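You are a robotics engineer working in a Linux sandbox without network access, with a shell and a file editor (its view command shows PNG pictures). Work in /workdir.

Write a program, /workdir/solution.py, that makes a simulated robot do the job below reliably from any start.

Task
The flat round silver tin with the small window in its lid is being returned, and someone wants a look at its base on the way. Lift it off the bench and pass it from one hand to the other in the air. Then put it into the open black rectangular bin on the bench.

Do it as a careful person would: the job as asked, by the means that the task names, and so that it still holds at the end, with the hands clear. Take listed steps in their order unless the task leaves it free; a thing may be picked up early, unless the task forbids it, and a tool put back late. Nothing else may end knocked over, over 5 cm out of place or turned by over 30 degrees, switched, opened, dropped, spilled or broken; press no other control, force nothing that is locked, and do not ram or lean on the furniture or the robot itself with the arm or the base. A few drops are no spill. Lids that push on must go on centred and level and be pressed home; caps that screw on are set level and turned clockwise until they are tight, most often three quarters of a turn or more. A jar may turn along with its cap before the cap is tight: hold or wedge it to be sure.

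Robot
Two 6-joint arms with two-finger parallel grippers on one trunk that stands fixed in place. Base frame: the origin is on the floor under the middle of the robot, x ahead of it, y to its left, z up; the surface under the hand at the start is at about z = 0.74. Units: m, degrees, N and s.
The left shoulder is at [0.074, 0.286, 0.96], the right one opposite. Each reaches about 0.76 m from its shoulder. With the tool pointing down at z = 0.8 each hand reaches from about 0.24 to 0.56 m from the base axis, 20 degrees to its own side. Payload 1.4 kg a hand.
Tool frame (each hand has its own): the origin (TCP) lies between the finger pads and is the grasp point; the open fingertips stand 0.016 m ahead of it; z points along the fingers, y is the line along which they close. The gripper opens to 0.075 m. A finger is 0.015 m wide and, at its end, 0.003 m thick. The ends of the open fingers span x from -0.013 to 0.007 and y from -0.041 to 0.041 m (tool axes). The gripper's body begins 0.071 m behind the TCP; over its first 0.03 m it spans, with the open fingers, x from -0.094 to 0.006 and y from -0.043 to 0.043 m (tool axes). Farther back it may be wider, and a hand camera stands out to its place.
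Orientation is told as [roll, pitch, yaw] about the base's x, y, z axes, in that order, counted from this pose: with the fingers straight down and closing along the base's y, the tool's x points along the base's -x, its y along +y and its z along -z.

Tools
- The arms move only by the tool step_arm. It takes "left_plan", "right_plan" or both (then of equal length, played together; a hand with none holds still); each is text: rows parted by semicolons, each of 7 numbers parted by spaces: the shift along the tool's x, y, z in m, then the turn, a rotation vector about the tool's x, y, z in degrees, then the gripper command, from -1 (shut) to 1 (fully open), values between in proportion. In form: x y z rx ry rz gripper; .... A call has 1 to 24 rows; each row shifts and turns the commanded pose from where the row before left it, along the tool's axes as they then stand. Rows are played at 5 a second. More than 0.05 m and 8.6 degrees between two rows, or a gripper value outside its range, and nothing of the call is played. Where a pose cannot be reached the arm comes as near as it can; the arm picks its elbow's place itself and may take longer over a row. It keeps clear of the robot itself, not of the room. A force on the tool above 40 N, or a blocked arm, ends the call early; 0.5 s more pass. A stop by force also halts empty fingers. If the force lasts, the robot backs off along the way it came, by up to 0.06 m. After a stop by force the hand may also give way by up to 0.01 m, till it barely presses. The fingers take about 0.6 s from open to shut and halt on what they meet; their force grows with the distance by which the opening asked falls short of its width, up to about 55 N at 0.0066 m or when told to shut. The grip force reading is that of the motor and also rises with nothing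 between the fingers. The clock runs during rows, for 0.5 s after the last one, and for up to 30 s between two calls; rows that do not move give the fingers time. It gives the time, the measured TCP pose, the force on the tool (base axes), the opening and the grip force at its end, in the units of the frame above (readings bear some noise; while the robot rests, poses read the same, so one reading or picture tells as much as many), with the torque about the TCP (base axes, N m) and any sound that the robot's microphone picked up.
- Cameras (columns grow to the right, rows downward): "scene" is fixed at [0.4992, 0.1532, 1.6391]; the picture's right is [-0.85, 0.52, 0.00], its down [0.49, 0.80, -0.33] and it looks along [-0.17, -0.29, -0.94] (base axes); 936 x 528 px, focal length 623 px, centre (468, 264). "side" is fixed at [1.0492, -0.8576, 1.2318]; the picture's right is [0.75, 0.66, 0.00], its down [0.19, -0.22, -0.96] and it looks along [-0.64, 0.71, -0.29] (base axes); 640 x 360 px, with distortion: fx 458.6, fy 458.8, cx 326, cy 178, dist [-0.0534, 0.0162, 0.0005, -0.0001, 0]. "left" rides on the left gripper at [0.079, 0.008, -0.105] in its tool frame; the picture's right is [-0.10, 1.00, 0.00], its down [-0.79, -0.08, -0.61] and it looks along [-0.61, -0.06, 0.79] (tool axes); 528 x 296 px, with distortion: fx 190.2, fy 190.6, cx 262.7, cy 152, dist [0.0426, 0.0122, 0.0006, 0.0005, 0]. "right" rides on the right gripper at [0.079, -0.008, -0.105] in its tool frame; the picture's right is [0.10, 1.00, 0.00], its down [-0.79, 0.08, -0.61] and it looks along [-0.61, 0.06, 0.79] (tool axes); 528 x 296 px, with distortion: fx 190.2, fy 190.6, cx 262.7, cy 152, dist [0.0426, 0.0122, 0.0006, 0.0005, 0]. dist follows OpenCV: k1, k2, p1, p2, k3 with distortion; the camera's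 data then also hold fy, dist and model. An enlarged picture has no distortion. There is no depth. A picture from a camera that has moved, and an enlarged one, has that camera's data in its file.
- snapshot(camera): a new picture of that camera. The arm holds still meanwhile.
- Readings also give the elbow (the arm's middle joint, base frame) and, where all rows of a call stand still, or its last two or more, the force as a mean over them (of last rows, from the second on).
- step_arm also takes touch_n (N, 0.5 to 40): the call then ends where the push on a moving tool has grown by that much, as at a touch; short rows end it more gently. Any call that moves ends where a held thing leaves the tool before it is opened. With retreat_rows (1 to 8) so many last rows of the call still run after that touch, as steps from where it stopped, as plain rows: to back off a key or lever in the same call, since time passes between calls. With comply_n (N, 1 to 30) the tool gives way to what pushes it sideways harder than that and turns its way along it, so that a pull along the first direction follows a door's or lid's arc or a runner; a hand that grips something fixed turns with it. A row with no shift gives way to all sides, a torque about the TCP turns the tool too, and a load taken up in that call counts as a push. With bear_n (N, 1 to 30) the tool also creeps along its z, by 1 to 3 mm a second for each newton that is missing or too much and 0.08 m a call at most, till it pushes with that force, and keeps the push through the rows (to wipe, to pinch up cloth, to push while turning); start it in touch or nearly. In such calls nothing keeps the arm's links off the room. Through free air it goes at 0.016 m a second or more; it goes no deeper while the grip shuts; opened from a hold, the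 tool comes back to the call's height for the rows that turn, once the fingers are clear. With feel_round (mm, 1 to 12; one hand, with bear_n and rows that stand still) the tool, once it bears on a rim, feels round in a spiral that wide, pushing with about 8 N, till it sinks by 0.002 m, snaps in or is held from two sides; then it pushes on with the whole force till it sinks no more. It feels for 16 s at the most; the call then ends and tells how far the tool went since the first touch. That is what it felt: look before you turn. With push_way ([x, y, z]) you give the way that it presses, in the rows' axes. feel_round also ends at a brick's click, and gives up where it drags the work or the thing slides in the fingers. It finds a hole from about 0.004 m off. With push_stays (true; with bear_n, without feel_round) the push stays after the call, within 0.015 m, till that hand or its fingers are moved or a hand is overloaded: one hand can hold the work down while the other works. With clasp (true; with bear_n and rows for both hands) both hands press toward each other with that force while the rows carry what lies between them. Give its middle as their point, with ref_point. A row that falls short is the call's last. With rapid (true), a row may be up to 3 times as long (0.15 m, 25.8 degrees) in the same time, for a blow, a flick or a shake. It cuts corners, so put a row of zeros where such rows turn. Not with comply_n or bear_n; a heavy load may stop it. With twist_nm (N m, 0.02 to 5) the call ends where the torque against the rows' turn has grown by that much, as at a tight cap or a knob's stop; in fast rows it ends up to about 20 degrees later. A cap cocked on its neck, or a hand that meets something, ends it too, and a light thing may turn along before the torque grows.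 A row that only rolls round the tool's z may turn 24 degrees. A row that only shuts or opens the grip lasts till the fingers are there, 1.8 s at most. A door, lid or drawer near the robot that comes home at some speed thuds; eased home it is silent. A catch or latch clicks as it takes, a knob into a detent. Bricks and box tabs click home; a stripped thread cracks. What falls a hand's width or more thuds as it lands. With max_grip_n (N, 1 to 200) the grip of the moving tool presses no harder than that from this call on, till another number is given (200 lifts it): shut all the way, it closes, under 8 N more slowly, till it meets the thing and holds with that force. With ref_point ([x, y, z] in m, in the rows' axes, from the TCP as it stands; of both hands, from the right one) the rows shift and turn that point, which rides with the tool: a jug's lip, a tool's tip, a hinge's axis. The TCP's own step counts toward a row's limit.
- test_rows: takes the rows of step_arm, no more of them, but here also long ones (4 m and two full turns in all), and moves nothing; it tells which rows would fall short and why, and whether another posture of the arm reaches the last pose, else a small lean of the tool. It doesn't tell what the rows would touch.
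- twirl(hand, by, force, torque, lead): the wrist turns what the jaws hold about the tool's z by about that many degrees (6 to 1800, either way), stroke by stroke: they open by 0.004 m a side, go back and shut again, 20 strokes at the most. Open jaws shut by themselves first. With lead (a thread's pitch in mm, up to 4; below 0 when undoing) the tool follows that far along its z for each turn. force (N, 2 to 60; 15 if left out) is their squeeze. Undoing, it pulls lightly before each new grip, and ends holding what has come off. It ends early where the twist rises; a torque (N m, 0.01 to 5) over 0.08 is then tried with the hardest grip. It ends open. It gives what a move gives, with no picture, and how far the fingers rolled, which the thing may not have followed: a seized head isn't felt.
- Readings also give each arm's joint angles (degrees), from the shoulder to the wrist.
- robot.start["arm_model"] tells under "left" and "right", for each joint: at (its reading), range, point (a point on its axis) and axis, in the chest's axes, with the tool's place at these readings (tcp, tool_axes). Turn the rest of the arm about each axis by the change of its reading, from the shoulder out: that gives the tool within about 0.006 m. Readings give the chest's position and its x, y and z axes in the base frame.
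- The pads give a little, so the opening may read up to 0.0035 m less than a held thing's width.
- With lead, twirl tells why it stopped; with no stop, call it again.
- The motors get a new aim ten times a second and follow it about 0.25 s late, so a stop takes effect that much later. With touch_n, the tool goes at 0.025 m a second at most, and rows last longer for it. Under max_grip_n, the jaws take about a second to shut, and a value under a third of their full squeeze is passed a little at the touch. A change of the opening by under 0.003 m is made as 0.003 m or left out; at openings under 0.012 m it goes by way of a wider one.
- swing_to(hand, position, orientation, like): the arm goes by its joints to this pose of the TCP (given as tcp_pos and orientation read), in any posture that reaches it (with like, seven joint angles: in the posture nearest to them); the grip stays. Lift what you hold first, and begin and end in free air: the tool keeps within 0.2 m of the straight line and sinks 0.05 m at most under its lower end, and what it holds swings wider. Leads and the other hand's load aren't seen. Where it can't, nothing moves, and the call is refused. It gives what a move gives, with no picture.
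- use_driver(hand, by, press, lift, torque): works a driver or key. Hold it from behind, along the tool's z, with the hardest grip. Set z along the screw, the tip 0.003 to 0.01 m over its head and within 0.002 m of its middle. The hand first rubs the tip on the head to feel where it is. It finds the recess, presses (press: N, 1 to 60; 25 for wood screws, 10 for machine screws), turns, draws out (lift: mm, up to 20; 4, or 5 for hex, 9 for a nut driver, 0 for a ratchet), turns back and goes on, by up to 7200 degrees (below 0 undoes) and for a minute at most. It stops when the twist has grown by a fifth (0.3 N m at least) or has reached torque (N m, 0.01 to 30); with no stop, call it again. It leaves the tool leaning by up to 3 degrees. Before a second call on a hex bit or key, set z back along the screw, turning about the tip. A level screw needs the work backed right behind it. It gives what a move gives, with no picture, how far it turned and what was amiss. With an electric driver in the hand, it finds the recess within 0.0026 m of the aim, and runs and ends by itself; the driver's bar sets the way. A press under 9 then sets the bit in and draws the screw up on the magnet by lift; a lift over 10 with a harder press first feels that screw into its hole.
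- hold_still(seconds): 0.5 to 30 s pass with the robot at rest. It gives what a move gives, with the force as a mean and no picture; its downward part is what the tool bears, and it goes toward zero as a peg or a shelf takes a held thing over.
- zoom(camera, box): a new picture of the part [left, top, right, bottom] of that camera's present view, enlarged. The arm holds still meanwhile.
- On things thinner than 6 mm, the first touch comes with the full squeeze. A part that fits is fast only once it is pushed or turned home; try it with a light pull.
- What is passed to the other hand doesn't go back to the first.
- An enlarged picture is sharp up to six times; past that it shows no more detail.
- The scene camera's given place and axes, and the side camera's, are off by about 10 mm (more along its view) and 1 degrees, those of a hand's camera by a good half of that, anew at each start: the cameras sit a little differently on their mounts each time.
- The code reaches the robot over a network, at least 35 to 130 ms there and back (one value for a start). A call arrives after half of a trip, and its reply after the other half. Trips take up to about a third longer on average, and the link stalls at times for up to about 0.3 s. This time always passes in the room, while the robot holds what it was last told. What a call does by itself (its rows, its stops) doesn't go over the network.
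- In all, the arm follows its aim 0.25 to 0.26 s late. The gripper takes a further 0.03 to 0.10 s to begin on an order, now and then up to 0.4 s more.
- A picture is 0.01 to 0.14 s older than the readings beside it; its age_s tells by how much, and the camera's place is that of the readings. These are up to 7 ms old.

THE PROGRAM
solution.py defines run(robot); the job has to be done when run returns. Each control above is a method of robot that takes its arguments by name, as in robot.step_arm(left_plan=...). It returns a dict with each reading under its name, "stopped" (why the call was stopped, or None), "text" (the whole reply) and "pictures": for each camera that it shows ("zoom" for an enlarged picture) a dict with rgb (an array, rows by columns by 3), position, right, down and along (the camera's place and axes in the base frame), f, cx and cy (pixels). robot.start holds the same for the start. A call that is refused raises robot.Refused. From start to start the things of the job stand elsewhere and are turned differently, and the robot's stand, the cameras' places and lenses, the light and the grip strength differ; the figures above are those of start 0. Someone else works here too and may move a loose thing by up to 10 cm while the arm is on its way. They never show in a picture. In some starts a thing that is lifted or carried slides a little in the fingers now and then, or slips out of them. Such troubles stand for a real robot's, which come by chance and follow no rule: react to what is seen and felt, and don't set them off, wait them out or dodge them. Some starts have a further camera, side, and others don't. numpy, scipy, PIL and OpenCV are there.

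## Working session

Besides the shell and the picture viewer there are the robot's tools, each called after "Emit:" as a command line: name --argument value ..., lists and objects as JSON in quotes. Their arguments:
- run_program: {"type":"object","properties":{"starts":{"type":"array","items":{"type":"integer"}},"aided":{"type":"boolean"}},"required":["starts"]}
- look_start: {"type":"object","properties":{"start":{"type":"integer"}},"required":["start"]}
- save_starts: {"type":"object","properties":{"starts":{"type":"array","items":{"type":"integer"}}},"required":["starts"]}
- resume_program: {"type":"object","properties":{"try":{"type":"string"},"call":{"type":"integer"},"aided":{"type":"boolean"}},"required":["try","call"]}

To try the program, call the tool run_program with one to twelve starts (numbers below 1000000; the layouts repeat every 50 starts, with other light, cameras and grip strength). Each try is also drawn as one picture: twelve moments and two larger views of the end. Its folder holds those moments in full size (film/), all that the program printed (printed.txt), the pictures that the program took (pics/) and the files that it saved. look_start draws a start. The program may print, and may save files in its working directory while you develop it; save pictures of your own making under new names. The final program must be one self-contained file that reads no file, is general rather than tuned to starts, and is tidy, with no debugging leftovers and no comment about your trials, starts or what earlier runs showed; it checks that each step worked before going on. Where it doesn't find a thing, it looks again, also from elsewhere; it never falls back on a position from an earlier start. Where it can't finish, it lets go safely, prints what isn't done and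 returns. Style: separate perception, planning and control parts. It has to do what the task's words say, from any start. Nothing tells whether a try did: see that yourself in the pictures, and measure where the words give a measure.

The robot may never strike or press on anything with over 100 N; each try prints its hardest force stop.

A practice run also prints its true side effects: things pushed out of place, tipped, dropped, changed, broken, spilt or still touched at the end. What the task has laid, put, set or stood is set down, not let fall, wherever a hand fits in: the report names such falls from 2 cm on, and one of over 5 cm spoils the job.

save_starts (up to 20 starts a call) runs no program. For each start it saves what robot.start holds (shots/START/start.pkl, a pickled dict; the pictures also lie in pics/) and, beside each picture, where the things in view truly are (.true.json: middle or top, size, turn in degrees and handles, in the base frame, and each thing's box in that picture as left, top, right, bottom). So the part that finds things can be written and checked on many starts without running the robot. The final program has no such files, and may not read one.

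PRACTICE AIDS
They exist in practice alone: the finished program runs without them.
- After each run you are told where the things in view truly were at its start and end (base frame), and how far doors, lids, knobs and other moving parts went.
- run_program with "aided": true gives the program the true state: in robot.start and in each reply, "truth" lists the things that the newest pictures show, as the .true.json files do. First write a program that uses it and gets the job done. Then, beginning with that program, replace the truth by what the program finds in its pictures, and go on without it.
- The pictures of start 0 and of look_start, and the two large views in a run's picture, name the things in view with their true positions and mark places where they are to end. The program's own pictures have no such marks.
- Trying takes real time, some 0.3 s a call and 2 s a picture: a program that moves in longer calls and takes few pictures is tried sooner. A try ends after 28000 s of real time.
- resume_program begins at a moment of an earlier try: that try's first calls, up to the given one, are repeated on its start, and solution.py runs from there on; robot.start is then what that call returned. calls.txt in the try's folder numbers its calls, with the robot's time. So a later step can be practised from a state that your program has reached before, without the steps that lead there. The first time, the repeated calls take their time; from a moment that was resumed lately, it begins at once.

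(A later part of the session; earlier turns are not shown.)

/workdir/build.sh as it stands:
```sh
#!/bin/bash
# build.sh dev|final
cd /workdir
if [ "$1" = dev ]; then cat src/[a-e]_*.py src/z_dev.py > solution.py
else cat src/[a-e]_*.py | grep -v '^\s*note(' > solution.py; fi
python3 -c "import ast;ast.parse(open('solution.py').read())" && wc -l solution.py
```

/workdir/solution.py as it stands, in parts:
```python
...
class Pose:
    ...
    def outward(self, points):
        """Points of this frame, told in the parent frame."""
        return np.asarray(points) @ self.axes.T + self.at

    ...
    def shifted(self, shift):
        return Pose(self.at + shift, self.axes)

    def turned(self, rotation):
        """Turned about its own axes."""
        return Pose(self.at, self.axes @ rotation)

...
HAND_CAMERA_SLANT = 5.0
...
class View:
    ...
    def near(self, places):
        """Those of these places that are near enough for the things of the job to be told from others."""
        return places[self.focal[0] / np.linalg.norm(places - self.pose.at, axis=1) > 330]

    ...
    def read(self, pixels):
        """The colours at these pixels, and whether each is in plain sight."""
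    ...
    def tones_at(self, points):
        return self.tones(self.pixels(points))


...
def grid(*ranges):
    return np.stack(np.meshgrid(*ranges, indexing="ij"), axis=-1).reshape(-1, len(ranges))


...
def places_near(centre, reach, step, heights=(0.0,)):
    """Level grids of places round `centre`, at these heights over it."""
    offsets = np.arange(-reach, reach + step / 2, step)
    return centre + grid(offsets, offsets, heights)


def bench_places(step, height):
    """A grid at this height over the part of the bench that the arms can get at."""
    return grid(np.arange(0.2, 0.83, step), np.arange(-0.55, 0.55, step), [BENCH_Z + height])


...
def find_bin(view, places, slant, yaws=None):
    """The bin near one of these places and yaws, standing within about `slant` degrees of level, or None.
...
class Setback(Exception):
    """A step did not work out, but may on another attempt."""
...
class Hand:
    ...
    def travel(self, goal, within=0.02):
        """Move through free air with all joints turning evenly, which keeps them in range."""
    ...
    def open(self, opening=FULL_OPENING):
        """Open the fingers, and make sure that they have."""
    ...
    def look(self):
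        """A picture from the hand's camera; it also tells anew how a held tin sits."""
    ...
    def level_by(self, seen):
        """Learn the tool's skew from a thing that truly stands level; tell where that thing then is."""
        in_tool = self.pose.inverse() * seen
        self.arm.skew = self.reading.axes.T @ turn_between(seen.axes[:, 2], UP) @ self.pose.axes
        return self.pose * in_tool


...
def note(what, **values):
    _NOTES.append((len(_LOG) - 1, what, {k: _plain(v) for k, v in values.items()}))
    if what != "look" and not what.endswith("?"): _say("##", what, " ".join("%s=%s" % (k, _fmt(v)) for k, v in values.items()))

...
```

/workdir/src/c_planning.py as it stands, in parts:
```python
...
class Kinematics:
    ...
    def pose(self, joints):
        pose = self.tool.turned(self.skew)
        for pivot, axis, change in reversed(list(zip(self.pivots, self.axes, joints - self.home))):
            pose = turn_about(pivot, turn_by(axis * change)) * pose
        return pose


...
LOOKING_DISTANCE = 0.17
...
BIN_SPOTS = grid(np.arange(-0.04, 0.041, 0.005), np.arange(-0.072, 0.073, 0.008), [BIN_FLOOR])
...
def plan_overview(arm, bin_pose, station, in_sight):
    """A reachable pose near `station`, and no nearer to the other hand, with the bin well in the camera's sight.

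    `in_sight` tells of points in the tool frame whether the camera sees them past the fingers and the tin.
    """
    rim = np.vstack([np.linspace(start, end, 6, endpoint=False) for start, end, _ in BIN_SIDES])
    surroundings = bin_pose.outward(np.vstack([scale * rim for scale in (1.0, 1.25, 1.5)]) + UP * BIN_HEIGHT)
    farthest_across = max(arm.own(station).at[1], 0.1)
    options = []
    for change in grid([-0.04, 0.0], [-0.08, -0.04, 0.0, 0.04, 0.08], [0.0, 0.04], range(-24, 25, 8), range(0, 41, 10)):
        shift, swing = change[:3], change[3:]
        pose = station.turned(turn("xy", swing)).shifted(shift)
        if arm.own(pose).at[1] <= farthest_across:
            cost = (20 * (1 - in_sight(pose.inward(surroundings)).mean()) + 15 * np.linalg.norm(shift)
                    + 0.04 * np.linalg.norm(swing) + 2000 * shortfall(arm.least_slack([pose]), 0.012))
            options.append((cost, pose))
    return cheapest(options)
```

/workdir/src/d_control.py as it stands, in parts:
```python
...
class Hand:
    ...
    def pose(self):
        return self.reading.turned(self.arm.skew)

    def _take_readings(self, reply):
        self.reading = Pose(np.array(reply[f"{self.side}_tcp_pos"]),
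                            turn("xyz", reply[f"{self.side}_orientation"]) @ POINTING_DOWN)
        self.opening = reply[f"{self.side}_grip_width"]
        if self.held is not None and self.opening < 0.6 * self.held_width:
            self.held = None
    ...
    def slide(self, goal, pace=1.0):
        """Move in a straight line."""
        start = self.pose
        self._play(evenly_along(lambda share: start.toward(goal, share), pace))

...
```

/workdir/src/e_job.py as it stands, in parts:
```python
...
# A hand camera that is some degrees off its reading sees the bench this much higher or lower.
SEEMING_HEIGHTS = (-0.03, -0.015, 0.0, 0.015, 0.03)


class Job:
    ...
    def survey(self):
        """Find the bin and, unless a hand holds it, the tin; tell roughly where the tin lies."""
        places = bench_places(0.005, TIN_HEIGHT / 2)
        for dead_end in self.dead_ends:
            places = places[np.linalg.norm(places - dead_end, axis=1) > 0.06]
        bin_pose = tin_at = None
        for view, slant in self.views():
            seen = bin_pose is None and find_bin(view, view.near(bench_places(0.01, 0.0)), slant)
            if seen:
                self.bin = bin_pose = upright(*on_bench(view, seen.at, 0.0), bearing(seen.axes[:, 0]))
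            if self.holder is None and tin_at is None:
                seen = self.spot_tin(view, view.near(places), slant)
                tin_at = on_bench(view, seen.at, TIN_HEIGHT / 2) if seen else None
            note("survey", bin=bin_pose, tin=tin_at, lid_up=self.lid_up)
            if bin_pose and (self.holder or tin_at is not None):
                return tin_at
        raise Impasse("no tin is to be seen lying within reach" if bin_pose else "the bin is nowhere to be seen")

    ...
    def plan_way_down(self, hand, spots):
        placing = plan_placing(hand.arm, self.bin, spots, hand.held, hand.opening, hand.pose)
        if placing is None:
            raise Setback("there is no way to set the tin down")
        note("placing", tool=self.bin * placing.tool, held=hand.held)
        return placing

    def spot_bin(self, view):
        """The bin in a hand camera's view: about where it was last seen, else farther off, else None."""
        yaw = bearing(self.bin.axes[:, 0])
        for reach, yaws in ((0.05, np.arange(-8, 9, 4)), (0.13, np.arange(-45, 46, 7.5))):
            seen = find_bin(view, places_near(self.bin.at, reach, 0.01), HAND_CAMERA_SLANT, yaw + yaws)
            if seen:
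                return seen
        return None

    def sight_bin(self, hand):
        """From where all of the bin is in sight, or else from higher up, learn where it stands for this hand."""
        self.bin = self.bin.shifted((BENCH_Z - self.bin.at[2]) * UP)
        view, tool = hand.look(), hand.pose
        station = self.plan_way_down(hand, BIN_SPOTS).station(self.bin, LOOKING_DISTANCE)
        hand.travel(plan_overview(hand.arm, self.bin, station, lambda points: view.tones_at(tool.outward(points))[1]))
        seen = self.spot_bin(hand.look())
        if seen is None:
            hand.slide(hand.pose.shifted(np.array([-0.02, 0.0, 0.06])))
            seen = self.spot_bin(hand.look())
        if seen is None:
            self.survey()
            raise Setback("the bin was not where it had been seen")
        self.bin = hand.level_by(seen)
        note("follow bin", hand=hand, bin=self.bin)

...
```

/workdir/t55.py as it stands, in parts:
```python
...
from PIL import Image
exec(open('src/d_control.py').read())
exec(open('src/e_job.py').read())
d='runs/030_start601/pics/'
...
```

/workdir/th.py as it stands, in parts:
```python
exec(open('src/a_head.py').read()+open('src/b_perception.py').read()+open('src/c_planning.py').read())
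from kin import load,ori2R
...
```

```bash
cd /workdir && cat src/z_dev.py; cat dv.sh; cat summ.py; ls runs | tail -30; cat t65.py
```

```text
# ---- development only ----
import pickle as _pickle, time as _time, traceback as _tb
np.set_printoptions(precision=1, suppress=True, linewidth=200)
_LOG = []
_TRUTH = {}

def _fmt(v):
    if isinstance(v, Pose):
        return "(%s z%s yaw %.0f)" % (v.at * 1000, v.axes[:, 2] * 57.3, bearing(v.axes[:, 0]))
    if isinstance(v, Sighting):
        return "%s sight %.2f fit %.2f" % (_fmt(v.pose), v.in_sight, v.fitting)
    if isinstance(v, Hand):
        return "%s skew %s" % (_fmt(v.pose), turn_vector(v.arm.skew))
    if isinstance(v, np.ndarray):
        return str(v * 1000)
    if isinstance(v, float):
        return "%.4f" % v
    return str(v)

_TEXT, _NOTES = [], []
def _say(*a): _TEXT.append(" ".join(str(x) for x in a))
def _plain(v):
    if isinstance(v, Pose): return (v.at, v.axes)
    if isinstance(v, Sighting): return (v.pose.at, v.pose.axes, v.in_sight, v.fitting)
    if isinstance(v, Hand): return dict(side=v.side, reading=_plain(v.reading), skew=v.arm.skew, mount=_plain(v.mount), opening=v.opening, held=_plain(v.held))
    if isinstance(v, (np.ndarray, float, int, str, bool, type(None))): return v
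    return str(v)

def note(what, **values):
    _NOTES.append((len(_LOG) - 1, what, {k: _plain(v) for k, v in values.items()}))
    if what != "look" and not what.endswith("?"): _say("##", what, " ".join("%s=%s" % (k, _fmt(v)) for k, v in values.items()))

class _Proxy:
    def __init__(self, robot):
        self._robot, self.start, self.Refused = robot, robot.start, robot.Refused
        _LOG.append(("start", {}, robot.start))
    def __getattr__(self, name):
        def call(**kw):
            reply = getattr(self._robot, name)(**kw)
            _LOG.append((name, kw, reply))
            n = len(_LOG) - 1
            if name in ("step_arm", "hold_still"):
                side = "left" if "left_plan" in kw else "right"
                odd = {k: v for k, v in reply.items() if not k.startswith(("left_", "right_", "chest", "left joints", "right joints")) and k not in ("text", "t", "pictures", "truth") and v}
                _say("%3d t%5.1f %s %s rows %d %s at %s F %s w %.1f/%.1f q %s %s" % (n, reply["t"], name[:4], side[0], kw.get(side + "_plan", "").count(";") + 1,
                      {k: v for k, v in kw.items() if "plan" not in k} or "", np.array(reply[side + "_tcp_pos"]) * 1000, reply[side + "_wrist_force"],
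                      reply["left_grip_width"] * 1000, reply["right_grip_width"] * 1000, np.round(reply[side + "_joint angles"]).astype(int)[[0, 1, 3, 4, 5, 6]], odd or ""))
            else:
                t = [x for x in reply.get("truth", []) if x["name"] in ("desiccant tin", "returns bin")] if isinstance(reply.get("truth"), list) else []
                _say("%3d %s %s" % (n, name, kw), " ".join("%s %s yaw %s tilt %s" % (x["name"][-3:], x["centre"], x["yaw"], x["tilt"]) for x in t))
            return reply
        return call

_run = run
def run(robot):
    try:
        _run(_Proxy(robot))
    except Exception:
        print(_tb.format_exc())
    open("dev.txt", "w").write("\n".join(_TEXT) + "\n")
    _pickle.dump(_NOTES, open("notes.pkl", "wb"))
    _pickle.dump(_LOG, open("log.pkl", "wb"))
#!/bin/bash
# dv.sh run from-pattern count
sed -n "/$2/,\$p" runs/$1/dev.txt | grep -v "seen bin\|## survey" | sed 's/{.camera.: //; s/ bin \[.*//; s/  */ /g; s/ was=.*tin=/ tin=/; s/ expected=.*//' | cut -c1-${4:-140} | head -$3
import pickle,json,glob,os,numpy as np
for i in sorted(int(x) for x in os.listdir('shots')):
    s=pickle.load(open(f'shots/{i}/start.pkl','rb'))
    th={}
    for f in glob.glob(f'shots/{i}/pics/*.true.json'):
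        for t in json.load(open(f))['things']:
            th.setdefault(t['name'],[t,[]])[1].append(f.split('_')[-1][:2])
    tin=th.get('desiccant tin',[None,[]]); b=th.get('returns bin',[None,[]])
    print(i,'tin',tin[0] and (tin[0]['centre'],tin[0]['size'],tin[0]['foot_top_z']),tin[1],'bin',b[0] and (b[0]['centre'],b[0]['size'],b[0]['yaw']),b[1])
    print('    L',s['left_tcp_pos'],'R',s['right_tcp_pos'],'chest',s['chest position'], 'scene',s['pictures']['scene']['position'],s['pictures']['scene']['rgb'].shape, sorted(set(th)-{'desiccant tin','returns bin'}))
030_start627
030_start628
030_start630
030_start631
030_start648
032_start601
033_start601
033_start655
033_start662
033_start666
033_start669
033_start673
033_start674
033_start682
033_start685
033_start687
033_start688
033_start690
034_start601
034_start651
034_start652
034_start657
034_start660
034_start663
034_start673
034_start676
034_start679
034_start693
034_start696
034_start699
from hb import *
seen=set(); OV=[]
for i,c in enumerate(CASES):
    if c['run'][:3]>='034' and c['run'] not in seen: seen.add(c['run']); OV.append(i)
CL=[i for i,c in enumerate(CASES) if c['run'][:3]>='033' and c['rel'][2]<.178]
st=pickle.load(open('shots/601/start.pkl','rb')); W=Kinematics(st,'left').wrist_in_tool; print(W*1e3)
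def new(wrist,stages=((0.05,8),(0.13,45))):
    def f(v,guess,reading):
        yaw=bearing(guess.axes[:,0])
        for reach,y in stages:
            seen=find_bin(v,places_near(guess.at,reach,0.01),yaw+(np.arange(-8,9,4) if y==8 else np.arange(-45,46,7.5)),5.0,reading.outward(W) if wrist else None)
            if seen: return seen
    return f
if __name__=='__main__':
    test('new',new(1),OV,[4,8,12,16],reps=4)
    test('new moved',new(1),OV,[6],reps=4,off=.05,dyaw=20)
    test('new close',new(0,((.05,8),)),CL,[2,5],reps=2,off=.005)
    test('new close .03',new(0,((.03,8),)),CL,[2,5],reps=2,off=.005)
```

```bash
cd /workdir && python3 - <<'EOF'
import re
p='src/e_job.py'
s=open(p).read()
s=s.replace("""            seen = bin_pose is None and find_bin(view, view.near(bench_places(0.01, 0.0)), slant)
""","""            seen = bin_pose is None and find_bin(view, view.near(bench_places(0.01, 0.0)), ANY_YAW, slant)
""")
s=s.replace("""SEEMING_HEIGHTS = (-0.03, -0.015, 0.0, 0.015, 0.03)
""","""SEEMING_HEIGHTS = (-0.03, -0.015, 0.0, 0.015, 0.03)
ANY_YAW = np.arange(0, 180, 7.5)
""")
s=s.replace("""    def spot_bin(self, view):
""","""    def spot_bin(self, view, wrist=None):
""")
s=s.replace("""            seen = find_bin(view, places_near(self.bin.at, reach, 0.01), HAND_CAMERA_SLANT, yaw + yaws)
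""","""            seen = find_bin(view, places_near(self.bin.at, reach, 0.01), yaw + yaws, HAND_CAMERA_SLANT, wrist)
""")
old=s[s.index("        view, tool = hand.look(), hand.pose\n"):s.index("        self.bin = hand.level_by(seen)\n        note(\"follow bin\", hand=hand, bin=self.bin)")]
new='''        view, tool = hand.look(), hand.pose
        station = self.plan_way_down(hand, BIN_SPOTS).station(self.bin, LOOKING_DISTANCE)
        overview = plan_overview(hand.arm, self.bin, station, lambda points: view.tones_at(tool.outward(points))[1])
        for aside in ([0.0, 0.0, 0.0], [-0.02, 0.0, 0.06]):
            hand.travel(overview.shifted(aside))
            seen = self.spot_bin(hand.look(), hand.pose.outward(hand.arm.wrist_in_tool))
            if seen:
                break
        else:
            self.survey()
            raise Setback("the bin was not where it had been seen")
'''
s=s.replace(old,new)
open(p,'w').write(s)
p='src/c_planning.py'
s=open(p).read()
s=s.replace("""    for change in grid([-0.04, 0.0], [-0.08, -0.04, 0.0, 0.04, 0.08], [0.0, 0.04], range(-24, 25, 8), range(0, 41, 10)):
        shift, swing = change[:3], change[3:]
""","""    shifts = grid([-0.04, 0.0], [-0.08, -0.04, 0.0, 0.04, 0.08], [0.0, 0.04])
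    for shift, swing in product(shifts, grid(range(-24, 25, 8), range(0, 41, 10))):
""")
open(p,'w').write(s)
EOF
./build.sh final && awk 'length>120{print FILENAME": "FNR": "length}' solution.py; python3 -m pyflakes solution.py 2>&1 | head; ./build.sh dev; sed -n '/def sight_bin/,/def close_in/p' src/e_job.py
```

```text
1439 solution.py
python3.13: No module named pyflakes
1518 solution.py
    def sight_bin(self, hand):
        """From where all of the bin is in sight, or else from higher up, learn where it stands for this hand."""
        self.bin = self.bin.shifted((BENCH_Z - self.bin.at[2]) * UP)
        view, tool = hand.look(), hand.pose
        station = self.plan_way_down(hand, BIN_SPOTS).station(self.bin, LOOKING_DISTANCE)
        overview = plan_overview(hand.arm, self.bin, station, lambda points: view.tones_at(tool.outward(points))[1])
        for aside in ([0.0, 0.0, 0.0], [-0.02, 0.0, 0.06]):
            hand.travel(overview.shifted(aside))
            seen = self.spot_bin(hand.look(), hand.pose.outward(hand.arm.wrist_in_tool))
            if seen:
                break
        else:
            self.survey()
            raise Setback("the bin was not where it had been seen")
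        self.bin = hand.level_by(seen)
        note("follow bin", hand=hand, bin=self.bin)

    def close_in(self, hand, placing):
```

```bash
cd /workdir && python3 - <<'EOF'
p='src/e_job.py'
s=open(p).read()
old=s[s.index("        for aside in ([0.0, 0.0, 0.0], [-0.02, 0.0, 0.06]):\n"):s.index("            self.survey()\n            raise Setback(\"the bin was not where")]
new='''        hand.travel(overview)
        seen = self.spot_bin(hand.look(), hand.wrist)
        if seen is None:
            hand.slide(hand.pose.shifted(np.array([-0.02, 0.0, 0.06])))
            seen = self.spot_bin(hand.look(), hand.wrist)
        if seen is None:
'''
s=s.replace(old,new)
open(p,'w').write(s)
p='src/d_control.py'
s=open(p).read()
s=s.replace("""        return self.reading.turned(self.arm.skew)

""","""        return self.reading.turned(self.arm.skew)

    @property
    def wrist(self):
        return self.pose.outward(self.arm.wrist_in_tool)

""",1)
open(p,'w').write(s)
EOF
./build.sh final && awk 'length>120{print FILENAME": "FNR": "length}' solution.py; ./build.sh dev; sed -n '/def sight_bin/,/def close_in/p' src/e_job.py; cat st.py | head -60
```

```text
1443 solution.py
1522 solution.py
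    def sight_bin(self, hand):
        """From where all of the bin is in sight, or else from higher up, learn where it stands for this hand."""
        self.bin = self.bin.shifted((BENCH_Z - self.bin.at[2]) * UP)
        view, tool = hand.look(), hand.pose
        station = self.plan_way_down(hand, BIN_SPOTS).station(self.bin, LOOKING_DISTANCE)
        overview = plan_overview(hand.arm, self.bin, station, lambda points: view.tones_at(tool.outward(points))[1])
        hand.travel(overview)
        seen = self.spot_bin(hand.look(), hand.wrist)
        if seen is None:
            hand.slide(hand.pose.shifted(np.array([-0.02, 0.0, 0.06])))
            seen = self.spot_bin(hand.look(), hand.wrist)
        if seen is None:
            self.survey()
            raise Setback("the bin was not where it had been seen")
        self.bin = hand.level_by(seen)
        note("follow bin", hand=hand, bin=self.bin)

    def close_in(self, hand, placing):
from lib import *
import os
np.set_printoptions(precision=0)
for run in sorted(os.listdir('runs')):
    if not run.startswith(tuple(sys.argv[1:])): continue
    log,notes=load_run(run); line=run+' '
    for k,w,v in notes:
        t=truth(log[k][2],'desiccant tin')
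        if w=='held' and t: line+='%d%s%s '%(k,log[k][1]['camera'][0],(v['fit'][0]-t['centre'])*1e3)
    print(line)
    line='      pass: '
    exp=None
    for k,w,v in notes:
        if w=='passing': exp=P(v['tin'])
        if w=='raised': line+='%s s%.2f tilt %.0f | '%((v['seen'][0]-exp.at)*1e3,v['score'],angle_between(v['seen'][1][:,2],exp.axes[:,2])) if v['seen'] else 'None | '
    print(line)
```

Emit:
run_program --starts '[601,651,699,673,701,723,749,710,717,734,741,745]' --aided true

```text
start 601: the program ran to its end; ended at 100 s after 72 calls; force stops 0; side effects: none; picture: runs/035_start601/film.png
truly, at the start (base frame, m): desiccant tin middle [0.488, -0.237, 0.752], turned 61.0 degrees; returns bin middle [0.435, 0.135, 0.775], turned 115.0 degrees; lithium cell middle [0.568, -0.32, 0.749], turned -83.0 degrees; lithium cell middle [0.612, -0.32, 0.749], turned -88.0 degrees; keystone jack middle [0.566, -0.42, 0.755], turned -98.0 degrees; keystone jack middle [0.567, -0.451, 0.755], turned -107.0 degrees; lithium cell middle [0.656, -0.32, 0.749], turned -93.0 degrees; keystone jack middle [0.618, -0.422, 0.755], turned -108.0 degrees; keystone jack middle [0.571, -0.487, 0.755], turned -114.0 degrees; keystone jack middle [0.616, -0.455, 0.755], turned -97.0 degrees
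truly, at the end (base frame, m): desiccant tin middle [0.494, 0.142, 0.756], turned -134.0 degrees; returns bin middle [0.435, 0.135, 0.775], turned 115.0 degrees; lithium cell middle [0.568, -0.32, 0.749], turned -83.0 degrees; white test lead middle [0.551, 0.374, 0.743]; keystone jack middle [0.566, -0.42, 0.755], turned -98.0 degrees; keystone jack middle [0.567, -0.451, 0.755], turned -107.0 degrees; keystone jack middle [0.571, -0.487, 0.755], turned -114.0 degrees; lithium cell middle [0.612, -0.32, 0.749], turned -88.0 degrees; white lead second plug middle [0.532, 0.523, 0.746], turned 0.0 degrees; keystone jack middle [0.618, -0.422, 0.755], turned -108.0 degrees; white lead first plug middle [0.572, 0.498, 0.746], turned 0.0 degrees; green test lead middle [0.621, 0.374, 0.743]; keystone jack middle [0.616, -0.455, 0.755], turned -97.0 degrees; jacks bin middle [0.615, -0.46, 0.762], turned -90.0 degrees; lithium cell middle [0.656, -0.32, 0.749], turned -93.0 degrees; keystone jack middle [0.62, -0.491, 0.755], turned -65.0 degrees
truly, parts that move: cell tester test button slides from 0 (shut) to 3 (open) mm: -0 at the start, -0 to -0 on the way, -0 at the end; insert press power switch turns from -24 (shut) to 24 (open) degrees: -24 at the start, -24 to -24 on the way, -24 at the end; insert press handle slides from 0 (shut) to 62 (open) mm: -0 at the start, -0 to -0 on the way, -0 at the end
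Setback: the tin has moved.
Done: the tin was passed from hand to hand and lies in the bin.

start 651: the program ran to its end; ended at 95 s after 72 calls; force stops 0; side effects: none; picture: runs/035_start651/film.png
truly, at the start (base frame, m): desiccant tin middle [0.488, -0.237, 0.752], turned 61.0 degrees; returns bin middle [0.435, 0.135, 0.775], turned 115.0 degrees; keystone jack middle [0.567, -0.451, 0.755], turned -107.0 degrees; keystone jack middle [0.571, -0.487, 0.755], turned -114.0 degrees; keystone jack middle [0.566, -0.42, 0.755], turned -98.0 degrees; lithium cell middle [0.568, -0.32, 0.749], turned -83.0 degrees; keystone jack middle [0.616, -0.455, 0.755], turned -97.0 degrees; jacks bin middle [0.615, -0.46, 0.762], turned -90.0 degrees
truly, at the end (base frame, m): desiccant tin middle [0.506, 0.134, 0.756], turned -135.0 degrees; returns bin middle [0.436, 0.135, 0.775], turned 115.0 degrees; lithium cell middle [0.568, -0.32, 0.749], turned -83.0 degrees; white test lead middle [0.551, 0.374, 0.743]; keystone jack middle [0.567, -0.451, 0.755], turned -107.0 degrees; lithium cell middle [0.612, -0.32, 0.749], turned -88.0 degrees; keystone jack middle [0.571, -0.487, 0.755], turned -114.0 degrees; white lead second plug middle [0.532, 0.523, 0.746], turned 0.0 degrees; keystone jack middle [0.618, -0.422, 0.755], turned -108.0 degrees; white lead first plug middle [0.572, 0.498, 0.746], turned 0.0 degrees; green test lead middle [0.621, 0.374, 0.743]; jacks bin middle [0.615, -0.46, 0.762], turned -90.0 degrees; lithium cell middle [0.656, -0.32, 0.749], turned -93.0 degrees; keystone jack middle [0.62, -0.491, 0.755], turned -65.0 degrees; green lead second plug middle [0.602, 0.523, 0.746], turned 0.0 degrees; green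 lead first plug middle [0.642, 0.498, 0.746], turned 0.0 degrees
truly, parts that move: cell tester test button slides from 0 (shut) to 3 (open) mm: -0 at the start, -0 to -0 on the way, -0 at the end; insert press power switch turns from -24 (shut) to 24 (open) degrees: -24 at the start, -24 to -24 on the way, -24 at the end; insert press handle slides from 0 (shut) to 62 (open) mm: -0 at the start, -0 to -0 on the way, -0 at the end
Setback: the tin has moved.
Done: the tin was passed from hand to hand and lies in the bin.

start 699: the program ran to its end; ended at 87 s after 68 calls; force stops 0; side effects: none; picture: runs/035_start699/film.png
truly, at the start (base frame, m): desiccant tin middle [0.515, -0.142, 0.752], turned -150.0 degrees; returns bin middle [0.469, 0.102, 0.775], turned 144.0 degrees; keystone jack middle [0.571, -0.437, 0.755], turned -114.0 degrees; keystone jack middle [0.567, -0.401, 0.755], turned -107.0 degrees; keystone jack middle [0.566, -0.37, 0.755], turned -98.0 degrees; keystone jack middle [0.62, -0.441, 0.755], turned -65.0 degrees; jacks bin middle [0.615, -0.41, 0.762], turned -90.0 degrees; keystone jack middle [0.616, -0.405, 0.755], turned -97.0 degrees; dead cells bin middle [0.615, -0.555, 0.762], turned -90.0 degrees; keystone jack middle [0.618, -0.372, 0.755], turned -108.0 degrees; lithium cell middle [0.568, -0.27, 0.749], turned -83.0 degrees
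truly, at the end (base frame, m): desiccant tin middle [0.447, 0.04, 0.756], turned -84.0 degrees; returns bin middle [0.469, 0.102, 0.775], turned 144.0 degrees; keystone jack middle [0.566, -0.37, 0.755], turned -98.0 degrees; keystone jack middle [0.567, -0.401, 0.755], turned -107.0 degrees; white test lead middle [0.551, 0.424, 0.743]; lithium cell middle [0.568, -0.27, 0.749], turned -83.0 degrees; keystone jack middle [0.571, -0.437, 0.755], turned -114.0 degrees; keystone jack middle [0.618, -0.372, 0.755], turned -108.0 degrees; lithium cell middle [0.612, -0.27, 0.749], turned -88.0 degrees; keystone jack middle [0.616, -0.405, 0.755], turned -97.0 degrees; jacks bin middle [0.615, -0.41, 0.762], turned -90.0 degrees; keystone jack middle [0.62, -0.441, 0.755], turned -65.0 degrees; green test lead middle [0.621, 0.424, 0.743]; white lead second plug middle [0.532, 0.573, 0.746], turned 0.0 degrees; white lead first plug middle [0.572, 0.548, 0.746], turned 0.0 degrees; lithium cell middle [0.656, -0.27, 0.749], turned -93.0 degrees
truly, parts that move: insert press power switch turns from -24 (shut) to 24 (open) degrees: -24 at the start, -24 to -24 on the way, -24 at the end; cell tester test button slides from 0 (shut) to 3 (open) mm: -0 at the start, -0 to -0 on the way, -0 at the end; insert press handle slides from 0 (shut) to 62 (open) mm: -0 at the start, -0 to -0 on the way, -0 at the end
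Done: the tin was passed from hand to hand and lies in the bin.

start 673: the program ran to its end; ended at 90 s after 65 calls; force stops 0; side effects: none; picture: runs/035_start673/film.png
truly, at the start (base frame, m): desiccant tin middle [0.488, -0.129, 0.752], turned 143.0 degrees; returns bin middle [0.473, 0.106, 0.775], turned 5.0 degrees; keystone jack middle [0.521, -0.437, 0.755], turned -114.0 degrees; keystone jack middle [0.517, -0.401, 0.755], turned -107.0 degrees; keystone jack middle [0.516, -0.37, 0.755], turned -98.0 degrees; keystone jack middle [0.57, -0.441, 0.755], turned -65.0 degrees; jacks bin middle [0.565, -0.41, 0.762], turned -90.0 degrees; keystone jack middle [0.566, -0.405, 0.755], turned -97.0 degrees; dead cells bin middle [0.565, -0.555, 0.762], turned -90.0 degrees; keystone jack middle [0.568, -0.372, 0.755], turned -108.0 degrees; lithium cell middle [0.518, -0.27, 0.749], turned -83.0 degrees; white test lead middle [0.501, 0.424, 0.743]; insert press power switch middle [0.684, 0.072, 0.795], turned to -24.0 degrees (shut -24.0, open 24.0); lithium cell middle [0.562, -0.27, 0.749], turned -88.0 degrees; insert press handle middle [0.753, 0.14, 0.957], slid to -0.0 (shut 0.0, open 0.062)
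truly, at the end (base frame, m): desiccant tin middle [0.502, 0.061, 0.756], turned -115.0 degrees; returns bin middle [0.473, 0.106, 0.775], turned 5.0 degrees; keystone jack middle [0.516, -0.37, 0.755], turned -98.0 degrees; keystone jack middle [0.517, -0.401, 0.755], turned -107.0 degrees; white test lead middle [0.501, 0.424, 0.743]; lithium cell middle [0.518, -0.27, 0.749], turned -83.0 degrees; keystone jack middle [0.521, -0.437, 0.755], turned -114.0 degrees; keystone jack middle [0.568, -0.372, 0.755], turned -108.0 degrees; lithium cell middle [0.562, -0.27, 0.749], turned -88.0 degrees; keystone jack middle [0.566, -0.405, 0.755], turned -97.0 degrees; jacks bin middle [0.565, -0.41, 0.762], turned -90.0 degrees; keystone jack middle [0.57, -0.441, 0.755], turned -65.0 degrees; green test lead middle [0.571, 0.424, 0.743]; lithium cell middle [0.606, -0.27, 0.749], turned -93.0 degrees; white lead first plug middle [0.522, 0.548, 0.746], turned 0.0 degrees; dead cells bin middle [0.565, -0.555, 0.762], turned -90.0 degrees
truly, parts that move: insert press power switch turns from -24 (shut) to 24 (open) degrees: -24 at the start, -24 to -24 on the way, -24 at the end; insert press handle slides from 0 (shut) to 62 (open) mm: -0 at the start, -0 to -0 on the way, -0 at the end; cell tester test button slides from 0 (shut) to 3 (open) mm: -0 at the start, -0 to -0 on the way, -0 at the end
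Done: the tin was passed from hand to hand and lies in the bin.

start 701: the program ran to its end; ended at 106 s after 79 calls; force stops 0; side effects: none; picture: runs/035_start701/film.png
truly, at the start (base frame, m): desiccant tin middle [0.488, -0.237, 0.752], turned 61.0 degrees; returns bin middle [0.435, 0.135, 0.775], turned 115.0 degrees; keystone jack middle [0.567, -0.451, 0.755], turned -107.0 degrees; keystone jack middle [0.571, -0.487, 0.755], turned -114.0 degrees; keystone jack middle [0.566, -0.42, 0.755], turned -98.0 degrees; lithium cell middle [0.568, -0.32, 0.749], turned -83.0 degrees; keystone jack middle [0.616, -0.455, 0.755], turned -97.0 degrees; jacks bin middle [0.615, -0.46, 0.762], turned -90.0 degrees; keystone jack middle [0.62, -0.491, 0.755], turned -65.0 degrees
truly, at the end (base frame, m): desiccant tin middle [0.5, 0.138, 0.756], turned -142.0 degrees; returns bin middle [0.435, 0.135, 0.775], turned 115.0 degrees; lithium cell middle [0.568, -0.32, 0.749], turned -83.0 degrees; white test lead middle [0.551, 0.374, 0.743]; keystone jack middle [0.566, -0.42, 0.755], turned -98.0 degrees; keystone jack middle [0.567, -0.451, 0.755], turned -107.0 degrees; lithium cell middle [0.612, -0.32, 0.749], turned -88.0 degrees; keystone jack middle [0.571, -0.487, 0.755], turned -114.0 degrees; keystone jack middle [0.618, -0.422, 0.755], turned -108.0 degrees; white lead first plug middle [0.572, 0.498, 0.746], turned 0.0 degrees; green test lead middle [0.621, 0.374, 0.743]; keystone jack middle [0.616, -0.455, 0.755], turned -97.0 degrees; jacks bin middle [0.615, -0.46, 0.762], turned -90.0 degrees; lithium cell middle [0.656, -0.32, 0.749], turned -93.0 degrees; keystone jack middle [0.62, -0.491, 0.755], turned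 -65.0 degrees; green lead second plug middle [0.602, 0.523, 0.746], turned 0.0 degrees
truly, parts that move: cell tester test button slides from 0 (shut) to 3 (open) mm: -0 at the start, -0 to -0 on the way, -0 at the end; insert press power switch turns from -24 (shut) to 24 (open) degrees: -24 at the start, -24 to -24 on the way, -24 at the end; insert press handle slides from 0 (shut) to 62 (open) mm: -0 at the start, -0 to -0 on the way, -0 at the end
Setback: the tin slipped out of the right hand.
Done: the tin was passed from hand to hand and lies in the bin.

start 723: the program ran to its end; ended at 81 s after 60 calls; force stops 0; side effects: none; picture: runs/035_start723/film.png
truly, at the start (base frame, m): desiccant tin middle [0.488, -0.129, 0.752], turned 143.0 degrees; returns bin middle [0.473, 0.106, 0.775], turned 5.0 degrees; keystone jack middle [0.521, -0.437, 0.755], turned -114.0 degrees; keystone jack middle [0.517, -0.401, 0.755], turned -107.0 degrees; keystone jack middle [0.516, -0.37, 0.755], turned -98.0 degrees; keystone jack middle [0.57, -0.441, 0.755], turned -65.0 degrees; jacks bin middle [0.565, -0.41, 0.762], turned -90.0 degrees; keystone jack middle [0.566, -0.405, 0.755], turned -97.0 degrees; dead cells bin middle [0.565, -0.555, 0.762], turned -90.0 degrees; keystone jack middle [0.568, -0.372, 0.755], turned -108.0 degrees; lithium cell middle [0.518, -0.27, 0.749], turned -83.0 degrees; lithium cell middle [0.562, -0.27, 0.749], turned -88.0 degrees
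truly, at the end (base frame, m): desiccant tin middle [0.477, 0.081, 0.756], turned -116.0 degrees; returns bin middle [0.473, 0.106, 0.775], turned 5.0 degrees; keystone jack middle [0.516, -0.37, 0.755], turned -98.0 degrees; keystone jack middle [0.517, -0.401, 0.755], turned -107.0 degrees; white test lead middle [0.501, 0.424, 0.743]; lithium cell middle [0.518, -0.27, 0.749], turned -83.0 degrees; keystone jack middle [0.521, -0.437, 0.755], turned -114.0 degrees; keystone jack middle [0.568, -0.372, 0.755], turned -108.0 degrees; lithium cell middle [0.562, -0.27, 0.749], turned -88.0 degrees; keystone jack middle [0.566, -0.405, 0.755], turned -97.0 degrees; jacks bin middle [0.565, -0.41, 0.762], turned -90.0 degrees; green test lead middle [0.571, 0.424, 0.743]; keystone jack middle [0.57, -0.441, 0.755], turned -65.0 degrees; lithium cell middle [0.606, -0.27, 0.749], turned -93.0 degrees; white lead second plug middle [0.482, 0.573, 0.746], turned 0.0 degrees; white lead first plug middle [0.522, 0.548, 0.746], turned 0.0 degrees
truly, parts that move: insert press power switch turns from -24 (shut) to 24 (open) degrees: -24 at the start, -24 to -24 on the way, -24 at the end; cell tester test button slides from 0 (shut) to 3 (open) mm: -0 at the start, -0 to -0 on the way, -0 at the end; insert press handle slides from 0 (shut) to 62 (open) mm: -0 at the start, -0 to -0 on the way, -0 at the end; cable tester test button slides from 0 (shut) to 3 (open) mm: -0 at the start, -0 to -0 on the way, -0 at the end
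Done: the tin was passed from hand to hand and lies in the bin.

start 749: the program ran to its end; ended at 85 s after 59 calls; force stops 0; side effects: none; picture: runs/035_start749/film.png
truly, at the start (base frame, m): desiccant tin middle [0.515, -0.142, 0.752], turned -150.0 degrees; returns bin middle [0.469, 0.102, 0.775], turned 144.0 degrees; lithium cell middle [0.568, -0.27, 0.749], turned -83.0 degrees; keystone jack middle [0.566, -0.37, 0.755], turned -98.0 degrees; lithium cell middle [0.612, -0.27, 0.749], turned -88.0 degrees
truly, at the end (base frame, m): desiccant tin middle [0.437, 0.078, 0.756], turned -94.0 degrees; returns bin middle [0.469, 0.102, 0.775], turned 144.0 degrees; keystone jack middle [0.566, -0.37, 0.755], turned -98.0 degrees; keystone jack middle [0.567, -0.401, 0.755], turned -107.0 degrees; white test lead middle [0.551, 0.424, 0.743]; lithium cell middle [0.568, -0.27, 0.749], turned -83.0 degrees; keystone jack middle [0.571, -0.437, 0.755], turned -114.0 degrees; keystone jack middle [0.618, -0.372, 0.755], turned -108.0 degrees; lithium cell middle [0.612, -0.27, 0.749], turned -88.0 degrees; keystone jack middle [0.616, -0.405, 0.755], turned -97.0 degrees; jacks bin middle [0.615, -0.41, 0.762], turned -90.0 degrees; keystone jack middle [0.62, -0.441, 0.755], turned -65.0 degrees; green test lead middle [0.621, 0.424, 0.743]; white lead second plug middle [0.532, 0.573, 0.746], turned 0.0 degrees; white lead first plug middle [0.572, 0.548, 0.746], turned 0.0 degrees; lithium cell middle [0.656, -0.27, 0.749], turned -93.0 degrees
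truly, parts that move: insert press power switch turns from -24 (shut) to 24 (open) degrees: -24 at the start, -24 to -24 on the way, -24 at the end; cell tester test button slides from 0 (shut) to 3 (open) mm: -0 at the start, -0 to -0 on the way, -0 at the end; insert press handle slides from 0 (shut) to 62 (open) mm: -0 at the start, -0 to -0 on the way, -0 at the end
Done: the tin was passed from hand to hand and lies in the bin.

start 710: the program ran to its end; ended at 97 s after 75 calls; force stops 0; side effects: none; picture: runs/035_start710/film.png
truly, at the start (base frame, m): desiccant tin middle [0.714, -0.109, 0.752], turned -99.0 degrees; returns bin middle [0.489, 0.084, 0.775], turned -61.0 degrees; keystone jack middle [0.617, -0.451, 0.755], turned -107.0 degrees; keystone jack middle [0.616, -0.42, 0.755], turned -98.0 degrees
truly, at the end (base frame, m): desiccant tin middle [0.451, 0.045, 0.756], turned -41.0 degrees; returns bin middle [0.489, 0.084, 0.775], turned -61.0 degrees; white test lead middle [0.601, 0.374, 0.743]; lithium cell middle [0.618, -0.32, 0.749], turned -83.0 degrees; keystone jack middle [0.616, -0.42, 0.755], turned -98.0 degrees; keystone jack middle [0.617, -0.451, 0.755], turned -107.0 degrees; white lead second plug middle [0.582, 0.523, 0.746], turned 0.0 degrees; keystone jack middle [0.621, -0.488, 0.755], turned -114.0 degrees; lithium cell middle [0.662, -0.32, 0.749], turned -88.0 degrees; white lead first plug middle [0.622, 0.498, 0.746], turned 0.0 degrees; green test lead middle [0.671, 0.374, 0.743]; keystone jack middle [0.668, -0.422, 0.755], turned -108.0 degrees; keystone jack middle [0.666, -0.455, 0.755], turned -97.0 degrees; jacks bin middle [0.665, -0.46, 0.762], turned -90.0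 degrees; green lead second plug middle [0.652, 0.523, 0.746], turned 0.0 degrees; keystone jack middle [0.67, -0.491, 0.755], turned -65.0 degrees
truly, parts that move: insert press power switch turns from -24 (shut) to 24 (open) degrees: -24 at the start, -24 to -24 on the way, -24 at the end; cell tester test button slides from 0 (shut) to 3 (open) mm: -0 at the start, -0 to -0 on the way, -0 at the end; insert press handle slides from 0 (shut) to 62 (open) mm: -0 at the start, -0 to -0 on the way, -0 at the end
Setback: the tin has moved.
Done: the tin was passed from hand to hand and lies in the bin.

start 717: the program ran to its end; ended at 88 s after 63 calls; force stops 0; side effects: none; picture: runs/035_start717/film.png
truly, at the start (base frame, m): desiccant tin middle [0.563, -0.062, 0.752], turned 36.0 degrees; returns bin middle [0.525, 0.137, 0.775], turned -114.0 degrees; keystone jack middle [0.617, -0.451, 0.755], turned -107.0 degrees; keystone jack middle [0.616, -0.42, 0.755], turned -98.0 degrees; keystone jack middle [0.621, -0.488, 0.755], turned -114.0 degrees
truly, at the end (base frame, m): desiccant tin middle [0.56, 0.128, 0.756], turned -178.0 degrees; returns bin middle [0.525, 0.137, 0.775], turned -114.0 degrees; white test lead middle [0.601, 0.374, 0.743]; lithium cell middle [0.618, -0.32, 0.749], turned -83.0 degrees; keystone jack middle [0.616, -0.42, 0.755], turned -98.0 degrees; keystone jack middle [0.617, -0.451, 0.755], turned -107.0 degrees; keystone jack middle [0.621, -0.488, 0.755], turned -114.0 degrees; lithium cell middle [0.662, -0.32, 0.749], turned -88.0 degrees; white lead first plug middle [0.622, 0.498, 0.746], turned 0.0 degrees; green test lead middle [0.671, 0.374, 0.743]; keystone jack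 middle [0.668, -0.422, 0.755], turned -108.0 degrees; keystone jack middle [0.666, -0.455, 0.755], turned -97.0 degrees; jacks bin middle [0.665, -0.46, 0.762], turned -90.0 degrees; keystone jack middle [0.67, -0.491, 0.755], turned -65.0 degrees; green lead second plug middle [0.652, 0.523, 0.746], turned 0.0 degrees; lithium cell middle [0.706, -0.32, 0.749], turned -93.0 degrees
truly, parts that move: insert press power switch turns from -24 (shut) to 24 (open) degrees: -24 at the start, -24 to -24 on the way, -24 at the end; insert press handle slides from 0 (shut) to 62 (open) mm: -0 at the start, -0 to -0 on the way, -0 at the end; cell tester test button slides from 0 (shut) to 3 (open) mm: -0 at the start, -0 to -0 on the way, -0 at the end
Done: the tin was passed from hand to hand and lies in the bin.

start 734: the program ran to its end; ended at 92 s after 71 calls; force stops 0; side effects: none; picture: runs/035_start734/film.png
truly, at the start (base frame, m): desiccant tin middle [0.575, -0.202, 0.752], turned -156.0 degrees; returns bin middle [0.488, 0.066, 0.775], turned 28.0 degrees; keystone jack middle [0.567, -0.451, 0.755], turned -107.0 degrees; keystone jack middle [0.571, -0.487, 0.755], turned -114.0 degrees; keystone jack middle [0.566, -0.42, 0.755], turned -98.0 degrees
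truly, at the end (base frame, m): desiccant tin middle [0.493, 0.043, 0.756], turned -27.0 degrees; returns bin middle [0.488, 0.066, 0.775], turned 28.0 degrees; white test lead middle [0.551, 0.374, 0.743]; lithium cell middle [0.568, -0.32, 0.749], turned -83.0 degrees; keystone jack middle [0.566, -0.42, 0.755], turned -98.0 degrees; keystone jack middle [0.567, -0.451, 0.755], turned -107.0 degrees; white lead second plug middle [0.532, 0.523, 0.746], turned 0.0 degrees; lithium cell middle [0.612, -0.32, 0.749], turned -88.0 degrees; keystone jack middle [0.571, -0.487, 0.755], turned -114.0 degrees; white lead first plug middle [0.572, 0.498, 0.746], turned 0.0 degrees; keystone jack middle [0.618, -0.422, 0.755], turned -108.0 degrees; green test lead middle [0.621, 0.374, 0.743]; jacks bin middle [0.615, -0.46, 0.762], turned -90.0 degrees; lithium cell middle [0.656, -0.32, 0.749], turned -93.0 degrees; keystone jack middle [0.62, -0.491, 0.755], turned -65.0 degrees; green lead second plug middle [0.602, 0.523, 0.746], turned 0.0 degrees
truly, parts that move: insert press power switch turns from -24 (shut) to 24 (open) degrees: -24 at the start, -24 to -24 on the way, -24 at the end; cell tester test button slides from 0 (shut) to 3 (open) mm: -0 at the start, -0 to -0 on the way, -0 at the end; insert press handle slides from 0 (shut) to 62 (open) mm: -0 at the start, -0 to -0 on the way, -0 at the end
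Done: the tin was passed from hand to hand and lies in the bin.

start 741: the program ran to its end; ended at 86 s after 62 calls; force stops 0; side effects: none; picture: runs/035_start741/film.png
truly, at the start (base frame, m): desiccant tin middle [0.626, -0.19, 0.752], turned 122.0 degrees; returns bin middle [0.483, 0.028, 0.775], turned -129.0 degrees; lithium cell middle [0.568, -0.32, 0.749], turned -83.0 degrees; keystone jack middle [0.566, -0.42, 0.755], turned -98.0 degrees; lithium cell middle [0.612, -0.32, 0.749], turned -88.0 degrees; keystone jack middle [0.567, -0.451, 0.755], turned -107.0 degrees; lithium cell middle [0.656, -0.32, 0.749], turned -93.0 degrees; keystone jack middle [0.618, -0.422, 0.755], turned -108.0 degrees; keystone jack middle [0.571, -0.487, 0.755], turned -114.0 degrees; keystone jack middle [0.616, -0.455, 0.755], turned -97.0 degrees
truly, at the end (base frame, m): desiccant tin middle [0.513, 0.007, 0.756], turned -91.0 degrees; returns bin middle [0.483, 0.028, 0.775], turned -129.0 degrees; white test lead middle [0.551, 0.374, 0.743]; lithium cell middle [0.568, -0.32, 0.749], turned -83.0 degrees; keystone jack middle [0.566, -0.42, 0.755], turned -98.0 degrees; keystone jack middle [0.567, -0.451, 0.755], turned -107.0 degrees; lithium cell middle [0.612, -0.32, 0.749], turned -88.0 degrees; white lead second plug middle [0.532, 0.523, 0.746], turned 0.0 degrees; keystone jack middle [0.571, -0.487, 0.755], turned -114.0 degrees; keystone jack middle [0.618, -0.422, 0.755], turned -108.0 degrees; white lead first plug middle [0.572, 0.498, 0.746], turned 0.0 degrees; green test lead middle [0.621, 0.374, 0.743]; keystone jack middle [0.616, -0.455, 0.755], turned -97.0 degrees; jacks bin middle [0.615, -0.46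, 0.762], turned -90.0 degrees; lithium cell middle [0.656, -0.32, 0.749], turned -93.0 degrees; keystone jack middle [0.62, -0.491, 0.755], turned -65.0 degrees
truly, parts that move: insert press power switch turns from -24 (shut) to 24 (open) degrees: -24 at the start, -24 to -24 on the way, -24 at the end; cell tester test button slides from 0 (shut) to 3 (open) mm: -0 at the start, -0 to -0 on the way, -0 at the end; insert press handle slides from 0 (shut) to 62 (open) mm: -0 at the start, -0 to -0 on the way, -0 at the end
Done: the tin was passed from hand to hand and lies in the bin.

start 745: the program ran to its end; ended at 104 s after 80 calls; force stops 0; side effects: none; picture: runs/035_start745/film.png
truly, at the start (base frame, m): desiccant tin middle [0.502, -0.069, 0.752], turned 168.0 degrees; returns bin middle [0.635, 0.11, 0.775], turned 84.0 degrees; lithium cell middle [0.618, -0.32, 0.749], turned -83.0 degrees
truly, at the end (base frame, m): desiccant tin middle [0.653, 0.108, 0.756], turned -37.0 degrees; returns bin middle [0.635, 0.11, 0.775], turned 84.0 degrees; white test lead middle [0.601, 0.374, 0.743]; lithium cell middle [0.618, -0.32, 0.749], turned -83.0 degrees; keystone jack middle [0.616, -0.42, 0.755], turned -98.0 degrees; keystone jack middle [0.617, -0.451, 0.755], turned -107.0 degrees; lithium cell middle [0.662, -0.32, 0.749], turned -88.0 degrees; white lead first plug middle [0.622, 0.498, 0.746], turned 0.0 degrees; keystone jack middle [0.668, -0.422, 0.755], turned -108.0 degrees; green test lead middle [0.671, 0.374, 0.743]; keystone jack middle [0.666, -0.455, 0.755], turned -97.0 degrees; jacks bin middle [0.665, -0.46, 0.762], turned -90.0 degrees; keystone jack middle [0.67, -0.491, 0.755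], turned -65.0 degrees; lithium cell middle [0.706, -0.32, 0.749], turned -93.0 degrees; green lead second plug middle [0.652, 0.523, 0.746], turned 0.0 degrees
truly, parts that move: insert press power switch turns from -24 (shut) to 24 (open) degrees: -24 at the start, -24 to -24 on the way, -24 at the end; insert press handle slides from 0 (shut) to 62 (open) mm: -0 at the start, -0 to -0 on the way, -0 at the end; label printer print button slides from 0 (shut) to 3 (open) mm: -0 at the start, -0 to -0 on the way, -0 at the end; label printer power switch turns from -24 (shut) to 24 (open) degrees: -24 at the start, -24 to -24 on the way, -24 at the end
Setback: the tin slipped out of the right hand.
Done: the tin was passed from hand to hand and lies in the bin.
```

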